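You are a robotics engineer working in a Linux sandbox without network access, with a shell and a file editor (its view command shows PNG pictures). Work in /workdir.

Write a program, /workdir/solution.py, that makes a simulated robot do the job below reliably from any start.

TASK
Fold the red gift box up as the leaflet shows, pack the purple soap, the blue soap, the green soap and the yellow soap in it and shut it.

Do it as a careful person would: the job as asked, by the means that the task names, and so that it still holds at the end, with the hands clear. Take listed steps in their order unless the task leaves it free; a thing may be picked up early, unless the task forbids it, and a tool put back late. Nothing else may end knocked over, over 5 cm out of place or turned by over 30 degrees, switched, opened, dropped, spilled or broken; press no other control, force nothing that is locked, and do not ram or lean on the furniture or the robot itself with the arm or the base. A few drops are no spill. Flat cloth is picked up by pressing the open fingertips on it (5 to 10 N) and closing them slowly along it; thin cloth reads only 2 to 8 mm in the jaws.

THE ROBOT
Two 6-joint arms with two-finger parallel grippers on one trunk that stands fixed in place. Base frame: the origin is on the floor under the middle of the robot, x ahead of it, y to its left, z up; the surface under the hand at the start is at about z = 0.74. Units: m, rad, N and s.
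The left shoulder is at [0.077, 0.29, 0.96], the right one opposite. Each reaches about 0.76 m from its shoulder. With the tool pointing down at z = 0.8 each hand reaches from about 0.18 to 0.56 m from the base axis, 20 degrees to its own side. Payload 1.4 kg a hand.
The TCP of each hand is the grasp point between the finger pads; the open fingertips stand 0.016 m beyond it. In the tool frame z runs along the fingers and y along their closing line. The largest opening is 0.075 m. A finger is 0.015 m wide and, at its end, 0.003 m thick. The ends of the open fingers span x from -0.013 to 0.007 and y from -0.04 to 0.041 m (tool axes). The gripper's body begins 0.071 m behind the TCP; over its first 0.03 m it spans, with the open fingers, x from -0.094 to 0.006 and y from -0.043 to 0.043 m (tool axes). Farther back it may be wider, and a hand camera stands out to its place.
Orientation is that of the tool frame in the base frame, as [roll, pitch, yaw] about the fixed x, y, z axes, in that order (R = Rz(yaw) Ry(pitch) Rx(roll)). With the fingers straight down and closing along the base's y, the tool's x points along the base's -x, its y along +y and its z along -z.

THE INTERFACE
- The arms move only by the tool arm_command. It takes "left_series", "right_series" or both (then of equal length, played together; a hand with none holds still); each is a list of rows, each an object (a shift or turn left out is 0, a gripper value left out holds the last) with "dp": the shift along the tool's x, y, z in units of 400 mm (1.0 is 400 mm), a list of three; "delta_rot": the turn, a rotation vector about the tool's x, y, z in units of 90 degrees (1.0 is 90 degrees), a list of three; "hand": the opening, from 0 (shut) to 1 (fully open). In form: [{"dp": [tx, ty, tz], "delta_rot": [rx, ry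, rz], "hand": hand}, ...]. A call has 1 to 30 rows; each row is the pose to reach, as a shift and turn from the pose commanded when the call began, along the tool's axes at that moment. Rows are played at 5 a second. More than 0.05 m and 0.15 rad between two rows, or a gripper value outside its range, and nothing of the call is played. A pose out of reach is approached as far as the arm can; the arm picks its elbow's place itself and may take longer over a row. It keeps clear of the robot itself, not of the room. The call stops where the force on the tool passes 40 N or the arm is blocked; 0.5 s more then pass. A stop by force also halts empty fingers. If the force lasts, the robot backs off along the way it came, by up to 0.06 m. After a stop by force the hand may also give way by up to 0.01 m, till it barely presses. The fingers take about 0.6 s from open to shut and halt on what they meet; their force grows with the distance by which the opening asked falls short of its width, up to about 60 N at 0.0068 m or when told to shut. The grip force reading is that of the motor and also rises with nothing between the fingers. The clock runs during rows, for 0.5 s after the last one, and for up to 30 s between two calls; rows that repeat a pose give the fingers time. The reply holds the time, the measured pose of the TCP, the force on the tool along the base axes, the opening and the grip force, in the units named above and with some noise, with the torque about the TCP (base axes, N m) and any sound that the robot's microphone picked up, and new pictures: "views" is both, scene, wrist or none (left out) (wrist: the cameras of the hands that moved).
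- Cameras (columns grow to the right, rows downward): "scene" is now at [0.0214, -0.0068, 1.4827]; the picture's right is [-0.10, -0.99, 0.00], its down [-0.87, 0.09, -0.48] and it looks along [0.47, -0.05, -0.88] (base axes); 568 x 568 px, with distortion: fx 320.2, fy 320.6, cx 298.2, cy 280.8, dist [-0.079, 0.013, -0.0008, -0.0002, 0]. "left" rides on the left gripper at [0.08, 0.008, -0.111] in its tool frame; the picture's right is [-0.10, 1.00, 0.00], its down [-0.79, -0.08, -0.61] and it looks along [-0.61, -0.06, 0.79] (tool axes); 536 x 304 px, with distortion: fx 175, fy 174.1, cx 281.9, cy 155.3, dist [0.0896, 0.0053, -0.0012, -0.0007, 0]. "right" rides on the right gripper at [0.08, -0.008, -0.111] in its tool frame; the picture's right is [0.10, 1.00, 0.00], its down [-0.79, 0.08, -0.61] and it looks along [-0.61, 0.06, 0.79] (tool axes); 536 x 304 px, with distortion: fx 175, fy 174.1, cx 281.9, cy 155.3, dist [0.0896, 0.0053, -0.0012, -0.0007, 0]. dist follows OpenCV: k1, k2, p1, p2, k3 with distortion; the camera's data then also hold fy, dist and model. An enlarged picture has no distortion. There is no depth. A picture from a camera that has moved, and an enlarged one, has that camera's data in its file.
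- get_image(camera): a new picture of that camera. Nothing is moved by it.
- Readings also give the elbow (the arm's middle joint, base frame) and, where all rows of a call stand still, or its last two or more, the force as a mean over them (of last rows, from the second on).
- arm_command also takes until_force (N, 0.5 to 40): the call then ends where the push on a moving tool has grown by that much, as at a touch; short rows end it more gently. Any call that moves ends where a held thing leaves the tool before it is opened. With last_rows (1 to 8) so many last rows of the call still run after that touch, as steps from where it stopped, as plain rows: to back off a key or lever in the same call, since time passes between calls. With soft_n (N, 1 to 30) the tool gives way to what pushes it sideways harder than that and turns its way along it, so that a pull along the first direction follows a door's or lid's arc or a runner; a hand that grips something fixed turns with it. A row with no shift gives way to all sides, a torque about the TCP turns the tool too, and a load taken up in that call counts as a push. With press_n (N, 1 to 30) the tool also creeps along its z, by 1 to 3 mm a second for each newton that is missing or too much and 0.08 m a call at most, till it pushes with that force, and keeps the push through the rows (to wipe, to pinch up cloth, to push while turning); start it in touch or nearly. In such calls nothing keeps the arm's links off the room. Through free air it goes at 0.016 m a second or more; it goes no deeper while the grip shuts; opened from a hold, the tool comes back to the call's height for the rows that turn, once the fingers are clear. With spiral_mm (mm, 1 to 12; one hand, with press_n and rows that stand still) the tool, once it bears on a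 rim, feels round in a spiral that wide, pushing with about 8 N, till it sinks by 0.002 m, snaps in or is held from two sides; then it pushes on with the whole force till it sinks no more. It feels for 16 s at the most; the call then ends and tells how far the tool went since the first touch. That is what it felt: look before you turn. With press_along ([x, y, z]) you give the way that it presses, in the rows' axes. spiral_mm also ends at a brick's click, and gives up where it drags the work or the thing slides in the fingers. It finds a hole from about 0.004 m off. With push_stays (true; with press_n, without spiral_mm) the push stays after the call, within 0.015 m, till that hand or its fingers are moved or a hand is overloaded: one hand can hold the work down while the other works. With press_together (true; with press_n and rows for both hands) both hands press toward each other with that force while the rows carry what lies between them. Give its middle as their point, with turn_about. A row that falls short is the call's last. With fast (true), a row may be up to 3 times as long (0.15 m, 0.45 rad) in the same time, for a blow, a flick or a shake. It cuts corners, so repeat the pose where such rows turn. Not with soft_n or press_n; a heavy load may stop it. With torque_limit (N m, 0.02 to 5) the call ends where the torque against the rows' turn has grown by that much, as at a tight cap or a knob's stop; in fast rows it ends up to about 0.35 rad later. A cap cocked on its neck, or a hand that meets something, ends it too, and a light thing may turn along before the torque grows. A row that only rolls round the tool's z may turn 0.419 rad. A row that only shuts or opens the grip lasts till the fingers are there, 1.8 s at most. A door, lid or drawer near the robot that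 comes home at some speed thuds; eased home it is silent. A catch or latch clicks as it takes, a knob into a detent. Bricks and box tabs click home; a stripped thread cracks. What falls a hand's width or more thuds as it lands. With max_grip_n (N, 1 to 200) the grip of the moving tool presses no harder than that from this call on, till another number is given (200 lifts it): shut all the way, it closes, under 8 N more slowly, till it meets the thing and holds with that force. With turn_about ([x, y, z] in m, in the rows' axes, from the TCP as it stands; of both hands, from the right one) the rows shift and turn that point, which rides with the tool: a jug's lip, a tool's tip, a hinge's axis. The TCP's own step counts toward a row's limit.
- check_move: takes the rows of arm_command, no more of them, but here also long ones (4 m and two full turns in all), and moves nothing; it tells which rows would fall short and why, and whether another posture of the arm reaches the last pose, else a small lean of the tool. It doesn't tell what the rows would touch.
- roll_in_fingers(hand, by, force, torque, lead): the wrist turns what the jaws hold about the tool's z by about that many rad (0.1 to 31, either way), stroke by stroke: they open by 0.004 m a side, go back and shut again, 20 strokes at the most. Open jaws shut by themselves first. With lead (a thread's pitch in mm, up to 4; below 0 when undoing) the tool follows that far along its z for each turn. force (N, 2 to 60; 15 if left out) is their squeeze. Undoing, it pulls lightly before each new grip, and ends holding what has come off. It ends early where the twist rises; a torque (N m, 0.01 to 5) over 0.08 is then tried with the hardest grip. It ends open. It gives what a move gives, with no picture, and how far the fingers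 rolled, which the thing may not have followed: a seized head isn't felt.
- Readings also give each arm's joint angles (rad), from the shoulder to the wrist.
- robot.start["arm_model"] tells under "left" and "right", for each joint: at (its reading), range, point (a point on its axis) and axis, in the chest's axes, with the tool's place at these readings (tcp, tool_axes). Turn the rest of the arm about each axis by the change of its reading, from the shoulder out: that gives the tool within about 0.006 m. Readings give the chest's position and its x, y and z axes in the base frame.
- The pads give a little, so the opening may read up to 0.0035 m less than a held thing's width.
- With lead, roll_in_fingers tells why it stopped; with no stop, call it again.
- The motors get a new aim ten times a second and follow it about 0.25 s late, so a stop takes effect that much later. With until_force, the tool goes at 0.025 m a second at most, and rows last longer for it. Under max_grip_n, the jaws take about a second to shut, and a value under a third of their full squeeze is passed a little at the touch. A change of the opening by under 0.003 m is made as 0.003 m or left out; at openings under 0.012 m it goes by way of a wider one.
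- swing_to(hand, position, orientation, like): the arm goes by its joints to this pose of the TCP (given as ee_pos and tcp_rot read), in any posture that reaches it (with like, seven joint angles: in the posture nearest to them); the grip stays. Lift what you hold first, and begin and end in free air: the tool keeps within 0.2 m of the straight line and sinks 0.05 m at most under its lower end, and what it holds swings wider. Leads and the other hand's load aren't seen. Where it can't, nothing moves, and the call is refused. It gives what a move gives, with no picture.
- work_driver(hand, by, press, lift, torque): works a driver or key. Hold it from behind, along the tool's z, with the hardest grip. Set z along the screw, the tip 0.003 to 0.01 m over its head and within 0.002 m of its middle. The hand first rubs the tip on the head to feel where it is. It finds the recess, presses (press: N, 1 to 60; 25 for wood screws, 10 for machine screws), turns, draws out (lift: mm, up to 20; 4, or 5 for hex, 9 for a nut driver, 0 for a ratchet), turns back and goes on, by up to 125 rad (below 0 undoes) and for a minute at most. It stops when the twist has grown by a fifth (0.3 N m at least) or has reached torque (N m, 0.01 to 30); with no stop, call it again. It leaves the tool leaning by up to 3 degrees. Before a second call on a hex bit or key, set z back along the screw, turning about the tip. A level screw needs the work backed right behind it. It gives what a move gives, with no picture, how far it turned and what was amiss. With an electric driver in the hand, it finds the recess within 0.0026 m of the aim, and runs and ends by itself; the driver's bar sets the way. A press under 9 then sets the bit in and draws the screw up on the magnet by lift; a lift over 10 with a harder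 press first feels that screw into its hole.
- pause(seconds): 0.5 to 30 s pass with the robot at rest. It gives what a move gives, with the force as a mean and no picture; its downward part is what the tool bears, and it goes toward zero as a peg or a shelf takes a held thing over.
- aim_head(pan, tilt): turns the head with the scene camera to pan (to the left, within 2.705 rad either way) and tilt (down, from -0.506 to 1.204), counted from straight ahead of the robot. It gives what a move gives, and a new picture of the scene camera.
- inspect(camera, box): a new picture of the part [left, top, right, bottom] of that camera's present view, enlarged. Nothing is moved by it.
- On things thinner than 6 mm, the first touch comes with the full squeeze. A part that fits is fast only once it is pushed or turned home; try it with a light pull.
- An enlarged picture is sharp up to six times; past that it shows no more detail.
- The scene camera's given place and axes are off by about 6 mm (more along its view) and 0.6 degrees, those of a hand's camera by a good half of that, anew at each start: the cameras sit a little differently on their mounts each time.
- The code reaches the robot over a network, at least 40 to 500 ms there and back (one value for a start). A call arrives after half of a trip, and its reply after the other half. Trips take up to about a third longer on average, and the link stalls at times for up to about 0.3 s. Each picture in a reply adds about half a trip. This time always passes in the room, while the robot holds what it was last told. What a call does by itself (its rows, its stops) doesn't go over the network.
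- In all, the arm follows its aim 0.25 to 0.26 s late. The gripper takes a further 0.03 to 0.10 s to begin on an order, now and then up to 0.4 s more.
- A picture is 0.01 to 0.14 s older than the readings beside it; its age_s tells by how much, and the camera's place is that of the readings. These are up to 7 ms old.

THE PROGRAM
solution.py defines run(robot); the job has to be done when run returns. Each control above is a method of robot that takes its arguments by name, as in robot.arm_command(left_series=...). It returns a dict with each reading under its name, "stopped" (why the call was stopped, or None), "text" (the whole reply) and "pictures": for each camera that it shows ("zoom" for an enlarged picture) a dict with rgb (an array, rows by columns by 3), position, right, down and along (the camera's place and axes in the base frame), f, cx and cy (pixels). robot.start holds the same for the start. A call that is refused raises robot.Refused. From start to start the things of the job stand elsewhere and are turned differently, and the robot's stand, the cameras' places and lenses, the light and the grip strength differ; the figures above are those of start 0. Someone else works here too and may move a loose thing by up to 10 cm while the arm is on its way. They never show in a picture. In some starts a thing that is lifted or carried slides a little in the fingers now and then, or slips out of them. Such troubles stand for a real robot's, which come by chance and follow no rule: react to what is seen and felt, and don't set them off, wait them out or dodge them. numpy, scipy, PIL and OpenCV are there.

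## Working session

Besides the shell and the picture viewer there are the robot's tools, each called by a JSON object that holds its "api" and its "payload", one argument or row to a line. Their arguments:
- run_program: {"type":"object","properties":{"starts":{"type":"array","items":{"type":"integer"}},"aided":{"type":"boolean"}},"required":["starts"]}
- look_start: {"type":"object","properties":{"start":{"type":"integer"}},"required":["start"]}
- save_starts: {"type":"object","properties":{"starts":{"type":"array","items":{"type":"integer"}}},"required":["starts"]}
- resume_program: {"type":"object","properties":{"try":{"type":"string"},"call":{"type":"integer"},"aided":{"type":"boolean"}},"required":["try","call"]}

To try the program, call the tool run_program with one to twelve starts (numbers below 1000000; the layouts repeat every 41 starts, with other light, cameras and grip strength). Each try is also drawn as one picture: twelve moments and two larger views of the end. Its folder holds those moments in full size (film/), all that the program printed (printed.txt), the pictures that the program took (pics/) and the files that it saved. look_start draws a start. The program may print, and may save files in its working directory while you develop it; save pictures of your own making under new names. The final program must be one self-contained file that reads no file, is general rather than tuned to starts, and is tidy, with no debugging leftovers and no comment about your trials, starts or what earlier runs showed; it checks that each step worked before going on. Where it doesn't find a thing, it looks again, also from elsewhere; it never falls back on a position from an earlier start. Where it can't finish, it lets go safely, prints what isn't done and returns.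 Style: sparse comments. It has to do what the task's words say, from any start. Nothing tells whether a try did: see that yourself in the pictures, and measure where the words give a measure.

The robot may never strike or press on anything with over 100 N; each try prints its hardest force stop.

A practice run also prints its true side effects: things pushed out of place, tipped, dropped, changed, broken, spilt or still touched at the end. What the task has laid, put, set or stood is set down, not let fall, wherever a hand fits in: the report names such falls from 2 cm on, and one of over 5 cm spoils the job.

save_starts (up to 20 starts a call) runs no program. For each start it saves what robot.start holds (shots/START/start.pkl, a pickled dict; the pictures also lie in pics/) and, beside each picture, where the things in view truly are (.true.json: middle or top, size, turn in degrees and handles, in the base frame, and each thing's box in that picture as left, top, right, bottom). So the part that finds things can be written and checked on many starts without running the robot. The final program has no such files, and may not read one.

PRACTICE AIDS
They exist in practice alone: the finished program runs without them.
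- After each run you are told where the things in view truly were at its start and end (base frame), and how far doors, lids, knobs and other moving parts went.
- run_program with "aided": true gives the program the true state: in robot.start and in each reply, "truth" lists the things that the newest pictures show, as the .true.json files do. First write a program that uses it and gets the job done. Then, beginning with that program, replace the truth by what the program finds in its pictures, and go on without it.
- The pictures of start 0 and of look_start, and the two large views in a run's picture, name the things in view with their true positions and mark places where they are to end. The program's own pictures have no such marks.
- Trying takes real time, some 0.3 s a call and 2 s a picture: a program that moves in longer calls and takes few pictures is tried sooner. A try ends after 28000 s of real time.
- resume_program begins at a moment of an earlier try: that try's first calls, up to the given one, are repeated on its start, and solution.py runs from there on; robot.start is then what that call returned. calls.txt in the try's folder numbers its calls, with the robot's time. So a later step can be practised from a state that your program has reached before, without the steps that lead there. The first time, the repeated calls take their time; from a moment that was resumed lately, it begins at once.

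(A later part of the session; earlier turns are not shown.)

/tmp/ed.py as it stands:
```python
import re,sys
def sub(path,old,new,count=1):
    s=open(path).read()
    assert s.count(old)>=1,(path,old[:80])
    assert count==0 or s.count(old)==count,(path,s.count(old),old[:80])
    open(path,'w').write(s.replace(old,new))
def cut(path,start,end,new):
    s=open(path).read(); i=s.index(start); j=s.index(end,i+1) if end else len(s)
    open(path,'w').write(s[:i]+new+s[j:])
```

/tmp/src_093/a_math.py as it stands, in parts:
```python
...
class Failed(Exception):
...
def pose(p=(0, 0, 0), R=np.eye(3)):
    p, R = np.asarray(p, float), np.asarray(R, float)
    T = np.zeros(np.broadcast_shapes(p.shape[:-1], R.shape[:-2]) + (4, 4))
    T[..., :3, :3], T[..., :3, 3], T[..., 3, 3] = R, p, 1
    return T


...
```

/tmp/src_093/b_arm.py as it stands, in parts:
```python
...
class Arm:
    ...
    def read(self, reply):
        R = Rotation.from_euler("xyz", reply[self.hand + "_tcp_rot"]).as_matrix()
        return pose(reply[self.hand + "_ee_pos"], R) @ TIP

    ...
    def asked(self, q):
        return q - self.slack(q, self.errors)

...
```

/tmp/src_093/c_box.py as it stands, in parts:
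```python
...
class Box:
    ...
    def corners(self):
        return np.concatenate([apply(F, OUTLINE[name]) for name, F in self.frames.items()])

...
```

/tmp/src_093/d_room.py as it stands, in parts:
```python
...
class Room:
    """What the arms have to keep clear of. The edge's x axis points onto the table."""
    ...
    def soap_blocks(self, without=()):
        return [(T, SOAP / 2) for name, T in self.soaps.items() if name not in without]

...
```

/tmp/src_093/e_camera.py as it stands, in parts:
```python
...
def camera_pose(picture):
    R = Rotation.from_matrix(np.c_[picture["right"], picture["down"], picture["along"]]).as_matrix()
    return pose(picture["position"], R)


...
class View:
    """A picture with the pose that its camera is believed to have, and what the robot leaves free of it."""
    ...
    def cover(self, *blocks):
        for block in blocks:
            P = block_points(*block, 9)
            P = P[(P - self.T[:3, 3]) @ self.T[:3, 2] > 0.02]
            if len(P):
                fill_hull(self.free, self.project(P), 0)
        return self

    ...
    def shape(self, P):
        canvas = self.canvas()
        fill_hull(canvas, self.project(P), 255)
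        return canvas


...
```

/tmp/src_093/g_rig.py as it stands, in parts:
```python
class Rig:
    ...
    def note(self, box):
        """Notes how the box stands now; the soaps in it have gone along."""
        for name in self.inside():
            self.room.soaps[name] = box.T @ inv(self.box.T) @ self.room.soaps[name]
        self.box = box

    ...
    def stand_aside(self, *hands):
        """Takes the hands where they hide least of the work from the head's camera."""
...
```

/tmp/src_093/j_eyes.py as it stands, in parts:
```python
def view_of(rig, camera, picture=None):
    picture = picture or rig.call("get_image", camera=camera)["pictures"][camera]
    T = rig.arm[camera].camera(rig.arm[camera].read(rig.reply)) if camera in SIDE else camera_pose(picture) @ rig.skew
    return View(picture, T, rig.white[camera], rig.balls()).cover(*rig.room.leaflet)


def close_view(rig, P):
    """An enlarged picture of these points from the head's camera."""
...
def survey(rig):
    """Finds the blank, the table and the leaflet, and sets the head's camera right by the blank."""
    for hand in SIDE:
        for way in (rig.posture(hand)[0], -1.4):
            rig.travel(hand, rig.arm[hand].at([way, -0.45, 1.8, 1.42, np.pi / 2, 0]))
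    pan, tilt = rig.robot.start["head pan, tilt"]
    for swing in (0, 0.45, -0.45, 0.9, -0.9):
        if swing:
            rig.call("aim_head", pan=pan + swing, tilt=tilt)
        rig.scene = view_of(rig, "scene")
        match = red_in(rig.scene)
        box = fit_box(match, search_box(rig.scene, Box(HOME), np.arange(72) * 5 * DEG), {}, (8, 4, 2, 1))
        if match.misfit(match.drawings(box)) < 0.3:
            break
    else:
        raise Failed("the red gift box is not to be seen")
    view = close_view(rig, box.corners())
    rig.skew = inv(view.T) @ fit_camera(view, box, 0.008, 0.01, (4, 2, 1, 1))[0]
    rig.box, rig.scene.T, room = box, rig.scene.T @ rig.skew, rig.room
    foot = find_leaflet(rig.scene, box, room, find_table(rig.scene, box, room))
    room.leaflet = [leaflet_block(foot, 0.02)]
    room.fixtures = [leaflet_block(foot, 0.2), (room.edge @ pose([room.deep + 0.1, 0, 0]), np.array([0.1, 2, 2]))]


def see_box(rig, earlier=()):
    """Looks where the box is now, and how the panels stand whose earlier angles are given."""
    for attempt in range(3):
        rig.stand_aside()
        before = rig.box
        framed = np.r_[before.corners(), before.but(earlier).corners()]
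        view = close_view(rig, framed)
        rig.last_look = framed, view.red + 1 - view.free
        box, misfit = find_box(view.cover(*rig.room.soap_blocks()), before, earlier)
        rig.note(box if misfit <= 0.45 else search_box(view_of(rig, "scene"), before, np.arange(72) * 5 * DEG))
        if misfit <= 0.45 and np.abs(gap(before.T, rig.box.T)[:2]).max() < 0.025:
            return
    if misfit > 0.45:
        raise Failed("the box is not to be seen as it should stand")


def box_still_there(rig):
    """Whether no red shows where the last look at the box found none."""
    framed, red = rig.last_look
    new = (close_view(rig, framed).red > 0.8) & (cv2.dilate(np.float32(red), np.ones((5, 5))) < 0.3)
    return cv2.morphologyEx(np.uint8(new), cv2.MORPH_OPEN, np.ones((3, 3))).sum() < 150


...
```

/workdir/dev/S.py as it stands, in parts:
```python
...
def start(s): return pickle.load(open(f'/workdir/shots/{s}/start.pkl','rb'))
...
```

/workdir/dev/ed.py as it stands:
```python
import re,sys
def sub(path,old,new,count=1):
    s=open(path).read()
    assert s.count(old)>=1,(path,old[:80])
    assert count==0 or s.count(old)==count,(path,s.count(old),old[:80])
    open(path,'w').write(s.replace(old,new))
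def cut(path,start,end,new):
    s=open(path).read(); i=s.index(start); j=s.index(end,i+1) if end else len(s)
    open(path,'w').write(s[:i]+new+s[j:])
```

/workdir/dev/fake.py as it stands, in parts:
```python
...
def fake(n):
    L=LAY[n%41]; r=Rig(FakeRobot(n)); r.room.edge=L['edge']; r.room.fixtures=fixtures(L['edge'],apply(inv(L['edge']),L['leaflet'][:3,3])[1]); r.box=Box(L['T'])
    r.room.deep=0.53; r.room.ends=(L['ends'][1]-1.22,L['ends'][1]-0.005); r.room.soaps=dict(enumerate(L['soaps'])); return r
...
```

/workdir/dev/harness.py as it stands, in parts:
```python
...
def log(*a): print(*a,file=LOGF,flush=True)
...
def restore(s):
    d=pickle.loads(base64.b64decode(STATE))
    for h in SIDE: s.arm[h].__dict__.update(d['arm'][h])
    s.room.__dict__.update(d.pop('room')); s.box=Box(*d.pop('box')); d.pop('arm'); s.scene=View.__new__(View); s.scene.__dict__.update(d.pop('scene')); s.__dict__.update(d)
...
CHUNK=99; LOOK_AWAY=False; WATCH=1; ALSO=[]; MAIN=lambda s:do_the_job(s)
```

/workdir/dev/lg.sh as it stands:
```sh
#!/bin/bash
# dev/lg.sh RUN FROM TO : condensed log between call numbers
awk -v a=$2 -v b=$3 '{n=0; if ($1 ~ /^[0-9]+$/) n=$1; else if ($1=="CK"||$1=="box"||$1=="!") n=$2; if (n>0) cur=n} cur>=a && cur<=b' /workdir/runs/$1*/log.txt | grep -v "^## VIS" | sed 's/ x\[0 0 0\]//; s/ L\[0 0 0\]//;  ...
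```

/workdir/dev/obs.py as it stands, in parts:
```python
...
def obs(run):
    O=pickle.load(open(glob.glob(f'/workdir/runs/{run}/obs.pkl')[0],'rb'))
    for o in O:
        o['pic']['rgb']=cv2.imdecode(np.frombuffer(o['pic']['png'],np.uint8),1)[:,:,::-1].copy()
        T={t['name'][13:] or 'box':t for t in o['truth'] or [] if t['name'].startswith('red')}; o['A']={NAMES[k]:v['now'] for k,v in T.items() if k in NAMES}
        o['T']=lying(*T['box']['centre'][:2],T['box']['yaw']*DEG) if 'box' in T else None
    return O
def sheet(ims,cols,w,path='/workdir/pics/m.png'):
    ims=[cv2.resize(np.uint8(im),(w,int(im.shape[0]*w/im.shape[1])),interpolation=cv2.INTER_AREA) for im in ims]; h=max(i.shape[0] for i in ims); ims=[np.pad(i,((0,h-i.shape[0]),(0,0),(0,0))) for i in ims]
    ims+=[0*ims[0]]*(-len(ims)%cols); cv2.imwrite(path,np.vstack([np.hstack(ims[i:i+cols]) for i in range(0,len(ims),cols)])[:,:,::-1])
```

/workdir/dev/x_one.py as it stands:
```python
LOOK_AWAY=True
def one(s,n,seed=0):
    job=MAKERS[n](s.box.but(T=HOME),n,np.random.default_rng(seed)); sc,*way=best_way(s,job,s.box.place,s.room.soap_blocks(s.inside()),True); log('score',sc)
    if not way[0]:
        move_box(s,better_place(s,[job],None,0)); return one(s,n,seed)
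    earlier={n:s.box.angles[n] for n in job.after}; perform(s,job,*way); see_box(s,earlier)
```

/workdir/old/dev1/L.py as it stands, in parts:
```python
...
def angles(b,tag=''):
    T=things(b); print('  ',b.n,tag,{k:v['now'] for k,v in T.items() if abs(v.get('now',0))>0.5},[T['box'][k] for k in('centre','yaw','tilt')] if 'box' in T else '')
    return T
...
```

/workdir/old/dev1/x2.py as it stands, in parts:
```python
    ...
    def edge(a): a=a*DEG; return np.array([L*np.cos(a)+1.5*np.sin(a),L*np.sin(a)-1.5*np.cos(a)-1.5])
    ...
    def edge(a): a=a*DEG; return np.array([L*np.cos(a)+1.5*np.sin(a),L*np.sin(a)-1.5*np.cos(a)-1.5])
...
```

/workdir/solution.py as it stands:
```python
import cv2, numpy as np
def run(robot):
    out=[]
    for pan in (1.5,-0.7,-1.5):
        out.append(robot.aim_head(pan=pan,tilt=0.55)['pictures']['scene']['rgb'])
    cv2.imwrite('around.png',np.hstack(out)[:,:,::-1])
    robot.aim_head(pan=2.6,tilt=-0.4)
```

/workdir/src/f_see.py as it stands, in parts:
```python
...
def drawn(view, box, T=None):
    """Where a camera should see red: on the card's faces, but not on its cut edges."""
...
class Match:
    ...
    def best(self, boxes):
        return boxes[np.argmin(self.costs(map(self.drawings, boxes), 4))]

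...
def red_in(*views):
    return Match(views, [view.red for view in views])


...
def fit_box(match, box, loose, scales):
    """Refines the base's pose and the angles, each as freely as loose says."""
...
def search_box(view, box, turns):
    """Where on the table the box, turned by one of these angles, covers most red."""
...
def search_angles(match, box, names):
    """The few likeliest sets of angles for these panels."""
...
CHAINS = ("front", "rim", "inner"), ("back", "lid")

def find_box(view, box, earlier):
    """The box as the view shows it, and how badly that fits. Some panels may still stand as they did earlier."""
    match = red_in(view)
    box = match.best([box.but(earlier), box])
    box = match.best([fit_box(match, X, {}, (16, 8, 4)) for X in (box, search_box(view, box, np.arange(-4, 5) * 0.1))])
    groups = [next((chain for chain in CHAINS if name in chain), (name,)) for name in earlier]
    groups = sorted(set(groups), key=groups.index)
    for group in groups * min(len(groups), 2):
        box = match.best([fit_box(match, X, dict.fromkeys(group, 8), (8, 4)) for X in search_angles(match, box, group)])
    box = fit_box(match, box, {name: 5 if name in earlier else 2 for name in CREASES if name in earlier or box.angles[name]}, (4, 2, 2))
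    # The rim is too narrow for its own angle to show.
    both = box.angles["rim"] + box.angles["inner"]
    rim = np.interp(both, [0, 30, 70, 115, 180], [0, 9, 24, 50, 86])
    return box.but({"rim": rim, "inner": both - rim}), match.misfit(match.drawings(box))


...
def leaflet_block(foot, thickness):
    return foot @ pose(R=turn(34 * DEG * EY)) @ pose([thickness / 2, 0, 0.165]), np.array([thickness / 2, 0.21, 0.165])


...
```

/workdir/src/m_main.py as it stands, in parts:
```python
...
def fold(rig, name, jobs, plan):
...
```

View /workdir/pics/m.png

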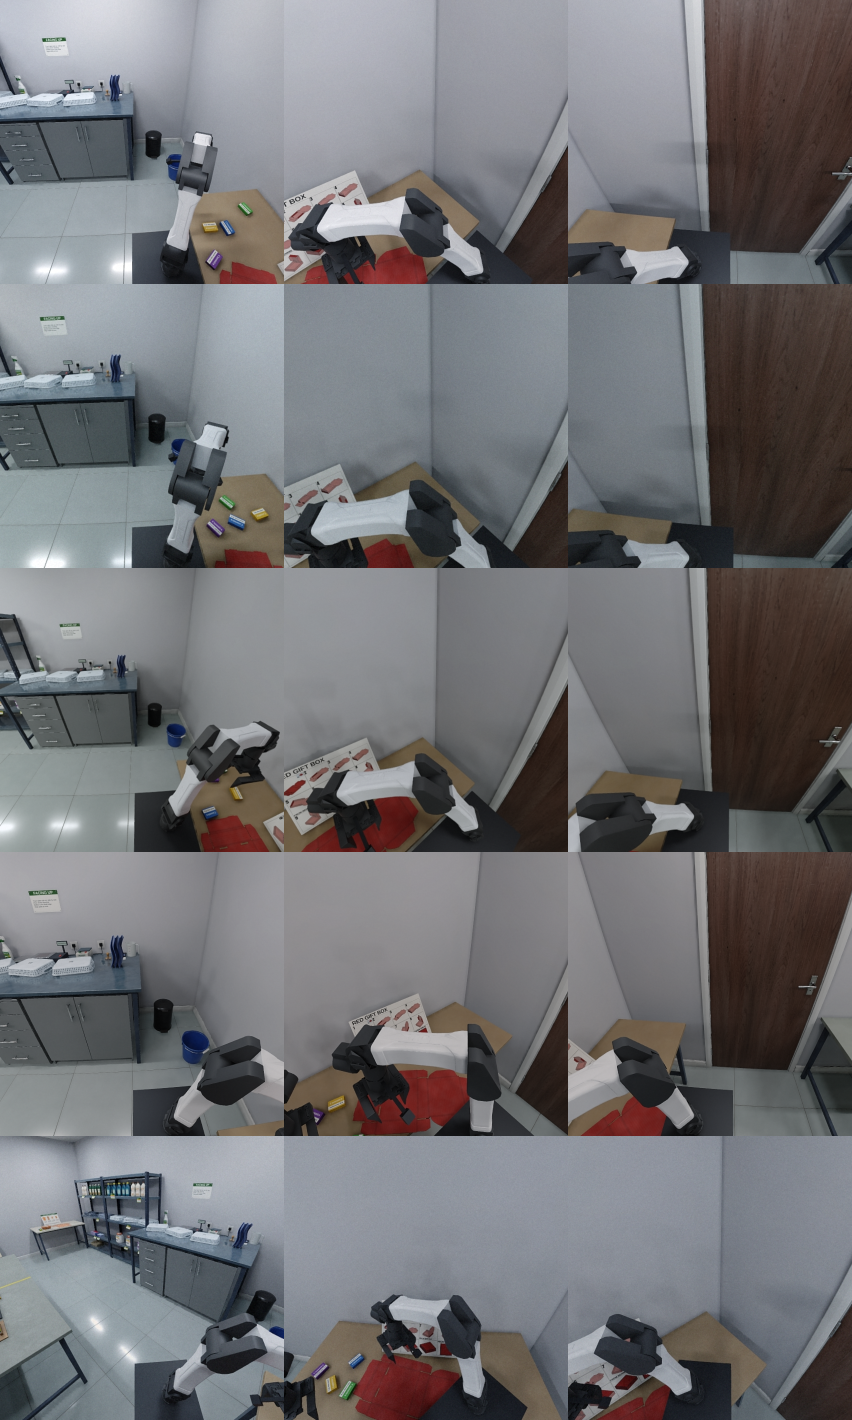

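```bash
cd /workdir && export OMP_NUM_THREADS=1 OPENBLAS_NUM_THREADS=1; grep survey runs/093_start94/log.txt; sed -n '/^def find_table/,/^def leaflet_block/p' src/f_see.py; cat dev/obs.py | cut -c1-250; dev/lg.sh 093_start94 814 830 250 | head -8; sed -n '/^class Match/,/^def slid/p' src/f_see.py
```

```text
survey edge 198 0.5 deep 536 ends -485 681 leaflet 352 62 skew [-6. 12. -9. 15.  4. -5.] world [-3. -7.  0.  0.  0. -0.]
def find_table(view, box, room):
    """Notes the table's front edge and its size. Returns where the view shows its top."""
    near, wood, rim = wood_in(view, box)
    P, everywhere, rim = (view.on_plane(np.argwhere(mask)[:, ::-1], TABLE) for mask in (near, wood, rim & wood))

    def straightness(R):
        return sum((np.unique(np.floor(rim @ way / 0.005 + phase), return_counts=True)[1] ** 2).sum()
                   for way in R.T[:2] for phase in (0, 0.5))

    R = max(turn(np.arange(0, 90, 0.25)[:, None] * DEG * UP), key=straightness)
    R = min((R @ turn(k * np.pi / 2 * UP) for k in range(4)), key=lambda R: np.ptp(everywhere @ R[:, 0]) - 0.01 * (box.T[:3, 3] @ R[:, 0]))
    front, back = np.percentile(P @ R[:, 0], [0.05, 99.95])
    along = (everywhere @ R)[np.abs(everywhere @ R[:, 0] - (front + back) / 2) < (back - front) / 2, 1]
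    room.edge, room.deep, room.ends = pose(R[:, 0] * (front + 0.003) + TABLE * UP, R), back - front, (along.min(), along.max())
    return wood


def leaflet_block(foot, thickness):
exec(open('/workdir/dev/lay.py').read().split("if __name__")[0])
NAMES={'right side':'side+','left side':'side-','right front ear':'front ear+','left front ear':'front ear-','right back ear':'back ear+','left back ear':'back ear-','front wall':'front','wall top':'rim','inner wall':'inner','back wall':'back','lid':
short=lambda n:n.replace('front ear','fe').replace('back ear','be')
def obs(run):
    O=pickle.load(open(glob.glob(f'/workdir/runs/{run}/obs.pkl')[0],'rb'))
    for o in O:
        o['pic']['rgb']=cv2.imdecode(np.frombuffer(o['pic']['png'],np.uint8),1)[:,:,::-1].copy()
        T={t['name'][13:] or 'box':t for t in o['truth'] or [] if t['name'].startswith('red')}; o['A']={NAMES[k]:v['now'] for k,v in T.items() if k in NAMES}
        o['T']=lying(*T['box']['centre'][:2],T['box']['yaw']*DEG) if 'box' in T else None
    return O
def sheet(ims,cols,w,path='/workdir/pics/m.png'):
    ims=[cv2.resize(np.uint8(im),(w,int(im.shape[0]*w/im.shape[1])),interpolation=cv2.INTER_AREA) for im in ims]; h=max(i.shape[0] for i in ims); ims=[np.pad(i,((0,h-i.shape[0]),(0,0),(0,0))) for i in ims]
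    ims+=[0*ims[0]]*(-len(ims)%cols); cv2.imwrite(path,np.vstack([np.hstack(ims[i:i+cols]) for i in range(0,len(ims),cols)])[:,:,::-1])
! 814 stopped in row 17 (right hand): the force on the tool passed its limit at 40 N 
## FAILED the box is not to be seen as it should stand
Traceback (most recent call last):
File "solution.py", line 2676, in run
try: MAIN(s); brief('DONE')
~~~~^^^
File "solution.py", line 2684, in <lambda>
CHUNK=99; LOOK_AWAY=False; WATCH=1; ALSO=[]; MAIN=lambda s:do_the_job(s)
class Match:
    """Compares drawings with what some views show."""

    def __init__(self, views, shown):
        self.views = views
        self.shown = [np.uint8(255 * image * view.free) for view, image in zip(views, shown)]

    def look(self, drawings, scale):
        return np.concatenate([coarse(image * view.free, scale) for view, image in zip(self.views, drawings)]) / 255

    def costs(self, candidates, scale):
        shown = self.look(self.shown, scale)
        return np.array([((self.look(drawings, scale) - shown) ** 2).sum() * scale ** 2 for drawings in candidates])

    def drawings(self, box):
        return [drawn(view, box) for view in self.views]

    def best(self, boxes):
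        return boxes[np.argmin(self.costs(map(self.drawings, boxes), 4))]

    def fit(self, draw, spread, step, scales, x=None):
        """The numbers for which the drawings match best. A step is what moves them by about a pixel."""
        x = np.zeros(len(spread)) if x is None else x
        for scale in scales:
            shown, drawings = self.look(self.shown, scale), draw(x)
            J = [self.look(draw(x + d), scale) - self.look(draw(x - d), scale) for d in np.diag(step) * scale / 2]
            fatter = self.look([cv2.morphologyEx(d, cv2.MORPH_GRADIENT, np.ones((3, 3))) for d in drawings], scale)
            J = np.r_[J * (spread / step / scale)[:, None], fatter[None] / 3]
            solve = np.linalg.solve(J @ J.T + np.eye(len(J)) / scale, np.c_[J, np.eye(len(J)) / scale])
            for _ in range(2):
                x = x - (solve @ np.r_[self.look(drawings, scale) - shown, x / spread, 0])[:-1] * spread
                drawings = draw(x)
        return x

    def misfit(self, drawings):
        """The share of the drawings' outlines along which the views show something else."""
        wrong = length = 0
        for view, shown, image in zip(self.views, self.shown, drawings):
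            inside = np.uint8(image > 127)
            line = cv2.morphologyEx(inside, cv2.MORPH_GRADIENT, np.ones((2, 2))) * cv2.erode(view.free, np.ones((7, 7))) > 0
            unlike = cv2.morphologyEx(inside ^ np.uint8(shown > 127), cv2.MORPH_OPEN, np.ones((3, 3)))
            wrong, length = wrong + cv2.dilate(unlike, np.ones((5, 5)))[line].sum(), length + line.sum()
        return (wrong + 30) / (length + 30)


def red_in(*views):
    return Match(views, [view.red for view in views])


def slid(T, x):
```

```bash
cd /workdir && export OMP_NUM_THREADS=1 OPENBLAS_NUM_THREADS=1; grep -h survey runs/093*/log.txt | cut -c1-70; cat > dev/t65.py <<'EOF'
exec(open('/workdir/dev/obs.py').read())
def view_from(o):
    room=Room(); room.__dict__.update(pickle.loads(o['room']))
    v=View(o['pic'],camera_pose(o['pic'])@o['skew'],o['white']['scene'],o['balls']).cover(*room.leaflet); return v,room
def overlay(o,v,box):
    im=o['pic']['rgb'].copy(); im=cv2.resize(im,tuple(v.red.shape[::-1])); d=np.uint8(drawn(v,box)>127)
    im[cv2.morphologyEx(d,cv2.MORPH_GRADIENT,np.ones((2,2)))>0]=(0,255,0); im[v.free<0.5]=im[v.free<0.5]//2+(0,0,100); return im
if __name__=='__main__':
  O=obs('093_start94'); ims=[]
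  for o in O[-6:]:
    v,room=view_from(o); b=Box(*o['prior']); print(o['n'],o['tag'],o['names'],{k:round(x) for k,x in o['A'].items()},(gap(b.T,o['T'])*1e3).round() if o['T'] is not None else None)
    if o['pic']['f']>400:
        X,m=find_box(v.cover(*room.soap_blocks()),b,o['names']); print(m,{k:round(X.angles[k]) for k in('back','lid','flap')},(gap(b.T,X.T)*1e3).round()); ims.append(overlay(o,v,X))
  sheet(ims,3,330)
EOF
python dev/t65.py
```

```text
survey edge 95 -45.3 deep 528 ends -495 752 leaflet 349 96 skew [-3.  
survey edge 300 -0.3 deep 542 ends -895 353 leaflet 352 -274 skew [  3
survey edge 246 -44.8 deep 534 ends -504 740 leaflet 338 49 skew [ 2. 
survey edge 164 -45.3 deep 531 ends -503 696 leaflet 343 94 skew [-0. 
survey edge 148 -45.0 deep 531 ends -246 744 leaflet 346 120 skew [-13
survey edge 259 -45.5 deep 535 ends -505 651 leaflet 347 27 skew [ 1. 
survey edge 109 -45.5 deep 527 ends -547 699 leaflet 338 83 skew [ 12.
survey edge 209 -45.0 deep 536 ends -606 643 leaflet 345 30 skew [  9.
survey edge 201 -45.0 deep 530 ends -647 598 leaflet 362 -38 skew [ 2.
survey edge 198 0.5 deep 536 ends -485 681 leaflet 352 62 skew [-6. 12
819 box {'back': np.float64(19.464317010882), 'lid': np.float64(46.1729078590355), 'flap': np.float64(67.62305923758404)} {'wing+': 92, 'lid': 49, 'flap': 69, 'back ear+': 88, 'wing-': 92, 'back': 46, 'back ear-': 90, 'side+': 89, 'side-': 91} [ 0.  9.  0.  0.  0. -1.]
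0.7752659574468085 {'back': 21, 'lid': 66, 'flap': 98} [-13.  34.   0.   0.   0.  22.]
820 box {'back': np.float64(19.464317010882), 'lid': np.float64(46.1729078590355), 'flap': np.float64(67.62305923758404)} {'wing+': 92, 'lid': 49, 'flap': 69, 'back ear+': 88, 'wing-': 92, 'back': 46, 'back ear-': 90, 'side+': 89, 'side-': 91} [ 0.  9.  0.  0.  0. -1.]
821 box {'back': np.float64(19.464317010882), 'lid': np.float64(46.1729078590355), 'flap': np.float64(67.62305923758404)} {'wing+': 92, 'lid': 49, 'flap': 69, 'back ear+': 88, 'wing-': 92, 'back': 46, 'back ear-': 90, 'side+': 89, 'side-': 91} [  224.    57.     0.    -0.    -0. -1572.]
0.8334223171382809 {'back': 51, 'lid': 0, 'flap': 68} [233. -21.   0.   0.   0.   9.]
822 box {'back': np.float64(19.464317010882), 'lid': np.float64(46.1729078590355), 'flap': np.float64(67.62305923758404)} {'wing+': 92, 'lid': 49, 'flap': 69, 'back ear+': 88, 'wing-': 92, 'back': 46, 'back ear-': 90, 'side+': 89, 'side-': 91} [  224.    57.     0.    -0.    -0. -1572.]
823 box {'back': np.float64(19.464317010882), 'lid': np.float64(46.1729078590355), 'flap': np.float64(67.62305923758404)} {'wing+': 92, 'lid': 49, 'flap': 69, 'back ear+': 88, 'wing-': 92, 'back': 46, 'back ear-': 90, 'side+': 89, 'side-': 91} [  159.    47.     0.    -0.    -0. -1572.]
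0.8827930174563591 {'back': 71, 'lid': 1, 'flap': 14} [-10.   7.   0.   0.   0. -70.]
824 box {'back': np.float64(19.464317010882), 'lid': np.float64(46.1729078590355), 'flap': np.float64(67.62305923758404)} {'wing+': 92, 'lid': 49, 'flap': 69, 'back ear+': 88, 'wing-': 92, 'back': 46, 'back ear-': 90, 'side+': 89, 'side-': 91} [  159.    47.     0.    -0.    -0. -1572.]
```

View /workdir/pics/m.png

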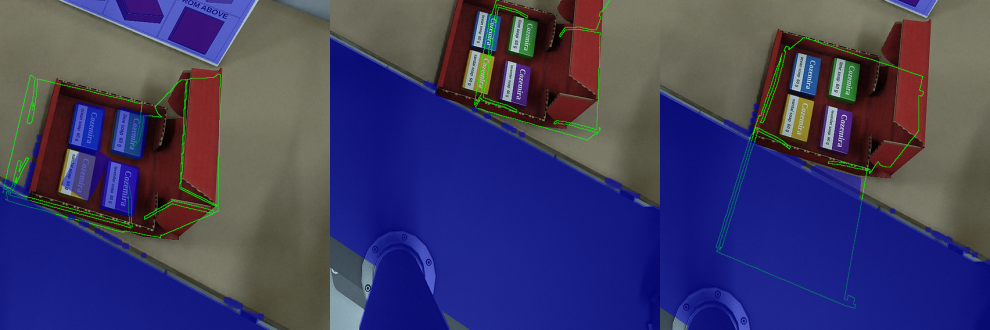

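```bash
cd /workdir && cat > /tmp/e3.py <<'EOF'
exec(open('dev/ed.py').read())
F='src/f_see.py'; J='src/j_eyes.py'
cut(F,'def find_box(','    # The rim is too narrow','''def fit_angles(match, box, earlier):
    groups = [next((chain for chain in CHAINS if name in chain), (name,)) for name in earlier]
    groups = sorted(set(groups), key=groups.index)
    for group in groups * min(len(groups), 2):
        box = match.best([fit_box(match, X, dict.fromkeys(group, 8), (8, 4)) for X in search_angles(match, box, group)])
    loose = {name: 5 if name in earlier else 2 for name in CREASES if name in earlier or box.angles[name]}
    return fit_box(match, box, loose, (4, 2, 2))


def find_box(view, box, earlier):
    """The box as the view shows it, and how badly that fits. Some panels may still stand as they did earlier."""
    match = red_in(view)
    box = match.best([box.but(earlier), box])
    moved = match.best([fit_box(match, X, {}, (16, 8, 4)) for X in (box, search_box(view, box, np.arange(-4, 5) * 0.1))])
    unsure = earlier and np.abs(gap(box.T, moved.T) * [1, 1, 0, 0, 0, 0.2]).max() > 0.004
    box = match.best([fit_angles(match, X, earlier) for X in ([moved, box] if unsure else [moved])])
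''')
cut(J,'def see_box(','def box_still_there','''def see_box(rig, earlier=()):
    """Looks where the box is now, and how the panels stand whose earlier angles are given."""
    known = rig.box
    for swing in (3, 9, 36, 36):
        rig.stand_aside()
        before = rig.box
        framed = np.r_[before.corners(), before.but(earlier).corners()]
        view = close_view(rig, framed)
        rig.last_look = framed, view.red + 1 - view.free
        box, misfit = find_box(view.cover(*rig.room.soap_blocks()), before, earlier)
        if misfit > 0.45:
            box = search_box(view_of(rig, "scene"), known, np.arange(-swing, swing + 1) * 5 * DEG)
            earlier = {**{name: known.angles[name] for name in ("back", "lid") if known.angles["lid"] > 3}, **dict(earlier)}
        rig.note(box)
        if misfit <= 0.45 and np.abs(gap(before.T, box.T)[:2]).max() < 0.025:
            return
    if misfit > 0.45:
        raise Failed("the box is not to be seen as it should stand")


''')
sub(J,'''    room.fixtures = [leaflet_block(foot, 0.2), (room.edge @ pose([room.deep + 0.1, 0, 0]), np.array([0.1, 2, 2]))]
''','''    # The table stands in a corner of the room; its right end may be out of sight.
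    right = min(room.ends[0] - 0.05, room.ends[1] - 1.29)
    room.fixtures = [leaflet_block(foot, 0.2), (room.edge @ pose([room.deep + 0.1, 0, 0]), np.array([0.1, 2, 2])),
                     (room.edge @ pose([0, right - 0.1, 0]), np.array([2, 0.1, 2]))]
''')
EOF
python /tmp/e3.py; export OMP_NUM_THREADS=1 OPENBLAS_NUM_THREADS=1; python dev/t65.py | cut -c1-100 | head -3; grep -n "fixtures" dev/*.py | cut -c1-260 | head
```

```text
819 box {'back': np.float64(19.464317010882), 'lid': np.float64(46.1729078590355), 'flap': np.float6
0.05665349143610013 {'back': 45, 'lid': 51, 'flap': 71} [-3.  2.  0.  0.  0. -8.]
820 box {'back': np.float64(19.464317010882), 'lid': np.float64(46.1729078590355), 'flap': np.float6
dev/fake.py:4:def fixtures(edge,y):
dev/fake.py:7:    L=LAY[n%41]; r=Rig(FakeRobot(n)); r.room.edge=L['edge']; r.room.fixtures=fixtures(L['edge'],apply(inv(L['edge']),L['leaflet'][:3,3])[1]); r.box=Box(L['T'])
dev/fake.py:21:        print('  ',tag,hand[0],'lik %.1f spare %.0f lee %.0f/%.0f fix %.0f self %.0f/%.0f'%(path.liking[w],path.spare[w],leeway(q).min(),leeway(qa).min(),r.room.off_fixtures(P).min()*1e3,off_itself(P).min()*1e3,off_itself(Q).min()*1e3),'z',z.rou
dev/stub.py:4:    s.room.fixtures=[(edge@pose([0.343,y,0],turn([0,34*DEG,0]))@pose([0.1,0,0.165]),np.array([0.1,0.21,0.165])),(edge@pose([0.63,0,0]),np.array([0.1,2,2]))]
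dev/t52.py:16:        blocks = rig.box.blocks() + rig.room.soap_blocks([name]) + rig.room.fixtures
dev/t63.py:13:        print(i,q[i].round(2),'wrist r %.0f'%(np.linalg.norm((wr-[0.06,0.3*SIDE[h],0])[:2])*1e3),'tip',(P[i,:3,3]*1e3).round(),'self %.0f fix %.0f'%(off_itself(S)*1e3,s.room.off_fixtures(S)*1e3),f.round())
dev/top.py:5:    hull(block_points(*R.fixtures[0]),(170,170,170)); hull(block_points(*PLATE),(60,60,60),1)
dev/x_arms.py:3:    s.room.fixtures=[(pose([0.9,0,0]),np.array([0.05,2,2]))]
```

```bash
cd /workdir && cat mk.py; sed -n 4,6p dev/fake.py; for r in 89 94 107 90; do grep -B1 "job front" runs/093_start$r/log.txt | grep -A1 CK | head -8 | cut -c1-60,130-170 | paste - - | head -4; done
```

```text
# mk.py [aided] [EXTRA.py] [RUN:CALL]   -> solution.py with the dev harness
import sys,glob,base64,pickle,py_compile,numpy as np
A=sys.argv[1:]; src=''.join(open(f).read().rstrip()+'\n\n\n' for f in sorted(glob.glob('/workdir/src/[a-w]_*.py')))
if A==['final']: out=src.rstrip()+'\n'
else:
    ck=[a for a in A if ':' in a]; st=None
    if ck: run,n=ck[0].split(':'); st=base64.b64encode(open(glob.glob(f'/workdir/runs/{run}*/ck{n}.pkl')[0],'rb').read()).decode()
    out=src+f'STATE={st!r}\n'+open('/workdir/dev/harness.py').read()
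    for a in A:
        if a.endswith('.py'): out+=open(a).read()
open('/workdir/solution.py','w').write(out); py_compile.compile('/workdir/solution.py',doraise=True); print(len(out.split('\n')),'lines')
def fixtures(edge,y):
    return [(edge@pose([0.343,y,0],turn([0,34*DEG,0]))@pose([0.1,0,0.165]),np.array([0.1,0.21,0.165])),(edge@pose([0.63,0,0]),np.array([0.1,2,2]))]
def fake(n):
CK 208 before front ear+ t=751 clock=381	  job front ear+ left z [-0.47 -0.17 -0.87] x [-0.4  0.9  0.
--	CK 229 before front ear- t=810 clock=426
  job front ear- right z [ 0.36 -0.21 -0.91] x [0.9 0.4 0.3]	--
CK 250 before front t=867 clock=469	  job front left z [-0.34  0.04 -0.94] x [ 0.9  0.  -0.3] p 
CK 159 before front ear+ t=661 clock=338	  job front ear+ left z [-0.41  0.13 -0.9 ] x [-0.   1.   0.
--	CK 178 before front ear- t=742 clock=399
  job front ear- right z [ 0.41 -0.19 -0.89] x [0.8 0.5 0.3]	--
CK 198 before front t=794 clock=448	  job front left z [-0.5   0.04 -0.87] x [ 0.9  0.  -0.5] p 
CK 182 before front ear+ t=752 clock=383	  job front ear+ left z [-0.41  0.13 -0.9 ] x [-0.   1.   0.
--	CK 209 before front ear- t=892 clock=471
  job front ear- right z [ 0.35 -0.06 -0.94] x [0.6 0.8 0.2]	--
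CK 230 before front t=953 clock=521	  job front left z [-0.5   0.04 -0.87] x [ 0.9  0.  -0.5] p 
CK 225 before front ear+ t=632 clock=397	  job front ear+ left z [-0.46 -0.09 -0.88] x [-0.3  0.9  0.
--	CK 244 before front ear- t=683 clock=441
  job front ear- right z [ 0.36 -0.08 -0.93] x [0.9 0.4 0.3]	--
CK 265 before front t=757 clock=499	  job front left z [-0.17  0.04 -0.98] x [ 1.   0.  -0.2] p 
```

```bash
cd /workdir && cat > /tmp/e4.py <<'EOF'
exec(open('dev/ed.py').read())
sub('mk.py',"""    if ck: run,n=ck[0].split(':'); st=base64.b64encode(open(glob.glob(f'/workdir/runs/{run}*/ck{n}.pkl')[0],'rb').read()).decode()
""","""    if ck: st=[base64.b64encode(open(glob.glob('/workdir/runs/%s*/ck%s.pkl'%tuple(c.split(':')))[0],'rb').read()).decode() for c in ck]
""")
sub('dev/harness.py',"    d=pickle.loads(base64.b64decode(STATE))\n","    d=min((pickle.loads(base64.b64decode(x)) for x in STATE),key=lambda d:sum(np.abs(d['asked'][h]-s.asked[h]).sum() for h in SIDE)+np.abs(d['skew0']-s.robot.start['left_joint angles']).sum() if 'skew0' in d else sum(np.abs(d['asked'][h]-s.asked[h]).sum() for h in SIDE))\n")
sub('dev/harness.py',"key=lambda d:sum(np.abs(d['asked'][h]-s.asked[h]).sum() for h in SIDE)+np.abs(d['skew0']-s.robot.start['left_joint angles']).sum() if 'skew0' in d else sum(","key=lambda d:sum(")
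sub('dev/fake.py',"np.array([0.1,2,2]))]","np.array([0.1,2,2])),(edge@pose([0,y-0.77,0]),np.array([2,0.1,2]))]")
EOF
python /tmp/e4.py; for r in 89 94 107 90; do grep -B1 "job front [lr].*from [1-9]" runs/093_start$r/log.txt | grep CK | head -3 | cut -c1-20 | paste -s; done
cat > dev/x_lab.py <<'EOF'
WATCH=2; CHUNK=2; ALSO=['side+','side-','front ear+','front ear-']
def MAIN(s):
    log('restored',s.n); see_box(s); n='inner'; job=MAKERS[n](s.box.but(T=HOME),n,np.random.default_rng(0)); fold(s,n,{n:job},{n:(s.box,np.ones((1,3))*9)})
EOF
python mk.py dev/x_one.py dev/x_lab.py 093_start89:286 093_start94:227 093_start90:294
```

```text
CK 286 before front 	CK 306 before front 	CK 326 before front 
CK 227 before front 	CK 295 before front 	CK 319 before front 
CK 251 before front 	CK 272 before front 	CK 327 before front 
CK 294 before front 	CK 309 before front 
2790 lines
```

{"api": "resume_program", "payload": {
  "try": "093_start89",
  "call": 286,
  "aided": true
}}

```text
start 89: the program ran to its end; ended at 657 s after 88 calls; force stops 0; side effects: none; picture: runs/095_start89/film.png
truly, at the start (base frame, m): red gift box middle [0.281, -0.149, 0.741], turned 136.0 degrees; soap middle [0.432, 0.142, 0.75], turned -123.0 degrees; red gift box inside top [0.28, -0.15, 0.743], turned 136.0 degrees; soap middle [0.51, 0.212, 0.75], turned -6.0 degrees; soap middle [0.603, -0.012, 0.75], turned -2.0 degrees; soap middle [0.666, 0.146, 0.75], turned -89.0 degrees; red gift box front wall middle [0.358, -0.07, 0.741], turned to -0.0 degrees (shut 90.0, open 0.0); red gift box wall top middle [0.378, -0.05, 0.741], turned to -0.0 degrees (shut 90.0, open 0.0); red gift box left side middle [0.363, -0.23, 0.741], turned to 0.0 degrees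 (shut 90.0, open 0.0); red gift box right side middle [0.198, -0.068, 0.741], turned to 0.0 degrees (shut 90.0, open 0.0); red gift box inner wall middle [0.397, -0.031, 0.741], turned to 0.0 degrees (shut 90.0, open 0.0); red gift box left front ear middle [0.442, -0.15, 0.741], turned to -0.0 degrees (shut 90.0, open 0.0); gift box leaflet middle [0.44, -0.32, 0.875], turned -136.0 degrees; red gift box back wall middle [0.203, -0.228, 0.741], turned to -0.0 degrees (shut 90.0, open 0.0); red gift box right front ear middle [0.277, 0.012, 0.741], turned to -0.0 degrees (shut 90.0, open 0.0); red gift box left back ear middle [0.286, -0.308, 0.741], turned to 0.0 degrees (shut 90.0, open 0.0)
truly, at the end (base frame, m): red gift box middle [0.342, 0.047, 0.741], turned 136.0 degrees; soap middle [0.627, 0.268, 0.75], turned 20.0 degrees; red gift box inside top [0.34, 0.046, 0.743], turned 136.0 degrees; soap middle [0.558, 0.339, 0.75], turned 94.0 degrees; soap middle [0.626, -0.041, 0.75], turned -32.0 degrees; soap middle [0.641, 0.172, 0.75], turned -39.0 degrees; gift box leaflet middle [0.44, -0.32, 0.875], turned -136.0 degrees; red gift box left lid wing middle [0.266, -0.184, 0.742], turned to 0.1 degrees (shut 90.0, open 0.0); red gift box lid flap middle [0.122, -0.181, 0.742], turned to 0.0 degrees (shut 90.0, open 0.0); red gift box lid middle [0.192, -0.109, 0.742], turned to -0.1 degrees (shut 90.0, open 0.0); red gift box left back ear middle [0.346, -0.103, 0.765], turned to -36.1 degrees (shut 90.0, open 0.0); red gift box right front ear middle [0.354, 0.151, 0.766], turned to 89.6 degrees (shut 90.0, open 0.0); red gift box right side middle [0.275, 0.111, 0.766], turned to 89.2 degrees (shut 90.0, open 0.0); red gift box back wall middle [0.265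, -0.033, 0.742], turned to 0.1 degrees (shut 90.0, open 0.0); red gift box wall top middle [0.4, 0.107, 0.79], turned to 88.1 degrees (shut 90.0, open 0.0); red gift box front wall middle [0.402, 0.11, 0.766], turned to 89.4 degrees (shut 90.0, open 0.0)
truly, parts that move: red gift box front wall turns from 90 (shut) to 0 (open) degrees: -0 at the start, -0.2 to 90.5 on the way, 89.4 at the end; red gift box wall top turns from 90 (shut) to 0 (open) degrees: -0 at the start, -0 to 89.3 on the way, 88.1 at the end; red gift box left side turns from 90 (shut) to 0 (open) degrees: 0 at the start, 0 to 160.3 on the way, 89.2 at the end; red gift box right side turns from 90 (shut) to 0 (open) degrees: 0 at the start, 0 to 159.9 on the way, 89.2 at the end; red gift box inner wall turns from 90 (shut) to 0 (open) degrees: 0 at the start, 0 to 132.6 on the way, 91 at the end; red gift box left front ear turns from 90 (shut) to 0 (open) degrees: -0 at the start, -75.7 to 158.7 on the way, 89.6 at the end; red gift box back wall turns from 90 (shut) to 0 (open) degrees: -0 at the start, -0.5 to 1.1 on the way, 0.1 at the end; red gift box right front ear turns from 90 (shut) to 0 (open) degrees: -0 at the start, -71.9 to 149.5 on the way, 89.6 at the end
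st+83 st-81 VIS[inner4/18 front33/17] rollL !340:slip prs !350:slip !354:click, click=89,76,86 VIS[rim76/88] DONE | n=373 clock=649 t=668
```

{"api": "resume_program", "payload": {
  "try": "093_start94",
  "call": 227,
  "aided": true
}}

```text
start 94: the program ran to its end; ended at 582 s after 34 calls; force stops 1, the hardest at 40 N; side effects: none; picture: runs/096_start94/film.png
truly, at the start (base frame, m): red gift box middle [0.351, 0.117, 0.741], turned 156.0 degrees; soap middle [0.27, 0.339, 0.75], turned -143.0 degrees; red gift box inside top [0.351, 0.116, 0.743], turned 156.0 degrees; soap middle [0.396, 0.469, 0.75], turned -81.0 degrees; soap middle [0.555, 0.561, 0.75], turned -75.0 degrees; soap middle [0.308, 0.481, 0.75], turned 178.0 degrees; red gift box back wall middle [0.306, 0.016, 0.741], turned to -0.0 degrees (shut 90.0, open 0.0); red gift box lid middle [0.263, -0.08, 0.741], turned to -0.0 degrees (shut 90.0, open 0.0); red gift box right back ear middle [0.201, 0.064, 0.741], turned to 0.0 degrees (shut 90.0, open 0.0); red gift box right lid wing middle [0.165, -0.04, 0.741], turned to 0.0 degrees (shut 90.0, open 0.0); red gift box left back ear middle [0.412, -0.03, 0.741], turned to 0.0 degrees (shut 90.0, open 0.0); red gift box left lid wing middle [0.358, -0.126, 0.741], turned to 0.0 degrees (shut 90.0, open 0.0); red gift box right side middle [0.246, 0.165, 0.741], turned to 0.0 degrees (shut 90.0, open 0.0); red gift box right front ear middle [0.292, 0.267, 0.741], turned to -0.0 degrees (shut 90.0, open 0.0); red gift box lid flap middle [0.222, -0.172, 0.741], turned to 0.0 degrees (shut 90.0, open 0.0); red gift box left side middle [0.457, 0.07, 0.741], turned to 0.0 degrees (shut 90.0, open 0.0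)
truly, at the end (base frame, m): red gift box middle [0.373, -0.157, 0.741], turned 169.0 degrees; soap middle [0.27, 0.339, 0.75], turned -143.0 degrees; red gift box inside top [0.373, -0.158, 0.743], turned 169.0 degrees; soap middle [0.396, 0.469, 0.75], turned -81.0 degrees; soap middle [0.379, 0.37, 0.75], turned -15.0 degrees; soap middle [0.308, 0.481, 0.75], turned 178.0 degrees; red gift box lid flap middle [0.315, -0.469, 0.742], turned to 0.0 degrees (shut 90.0, open 0.0); red gift box right lid wing middle [0.229, -0.353, 0.742], turned to 0.0 degrees (shut 90.0, open 0.0); red gift box lid middle [0.334, -0.369, 0.741], turned to 0.0 degrees (shut 90.0, open 0.0); red gift box left lid wing middle [0.437, -0.392, 0.742], turned to 0.1 degrees (shut 90.0, open 0.0); red gift box right back ear middle [0.256, -0.246, 0.765], turned to -13.1 degrees (shut 90.0, open 0.0); red gift box back wall middle [0.353, -0.266, 0.741], turned to -0.0 degrees (shut 90.0, open 0.0); red gift box left back ear middle [0.46, -0.281, 0.764], turned to -32.0 degrees (shut 90.0, open 0.0); red gift box right side middle [0.282, -0.14, 0.766], turned to 85.6 degrees (shut 90.0, open 0.0); red gift box left side middle [0.466, -0.174, 0.766], turned to 84.5 degrees (shut 90.0, open 0.0)
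truly, parts that move: red gift box back wall turns from 90 (shut) to 0 (open) degrees: -0 at the start, -0.2 to 0.3 on the way, -0 at the end; red gift box lid turns from 90 (shut) to 0 (open) degrees: -0 at the start, -0.2 to 0.2 on the way, 0 at the end; red gift box right back ear turns from 90 (shut) to 0 (open) degrees: 0 at the start, -28.8 to 1.2 on the way, -13.1 at the end; red gift box right lid wing turns from 90 (shut) to 0 (open) degrees: 0 at the start, 0 to 0 on the way, 0 at the end; red gift box left back ear turns from 90 (shut) to 0 (open) degrees: 0 at the start, -51.1 to 0.2 on the way, -32 at the end; red gift box left lid wing turns from 90 (shut) to 0 (open) degrees: 0 at the start, 0 to 0.1 on the way, 0.1 at the end; red gift box right side turns from 90 (shut) to 0 (open) degrees: 0 at the start, 0 to 147 on the way, 85.6 at the end; red gift box right front ear turns from 90 (shut) to 0 (open) degrees: -0 at the start, -23.2 to 145.5 on the way, 73 at the end
st+77 st-82 tow plan ERROR , line 2789, in MAIN
    log('restored',s.n); see_box(s); n='inner'; job=MAKERS[n](s.box.but(T=HOME),n,np.random.default_rng(0)); fold(s,n,{n:job},{n:(s.box,np.ones((1,3))*9)})
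                                                                                                             ~~~~^^^^^^^^^^^^^^^^^^^^^^^^^^^^^^^^^^^^^^^^^^
  File "solution.py", line 2580, in fold
    job = get_ready(rig, name, jobs, plan, len(tried))
  File "solution.py", line 2565, in get_ready
    make_way(rig, plan, ahead)
    ~~~~~~~~^^^^^^^^^^^^^^^^^^
  File "solution.py", line 2529, in make_way
    later = np.concatenate([plan[name][1] for name in names[:-1]])
ValueError: need at least one array to concatenate
 | n=260 clock=564 t=583
```

```bash
cd /workdir; ls runs | tail -3
```

```text
094_start39
095_start89
096_start94
```

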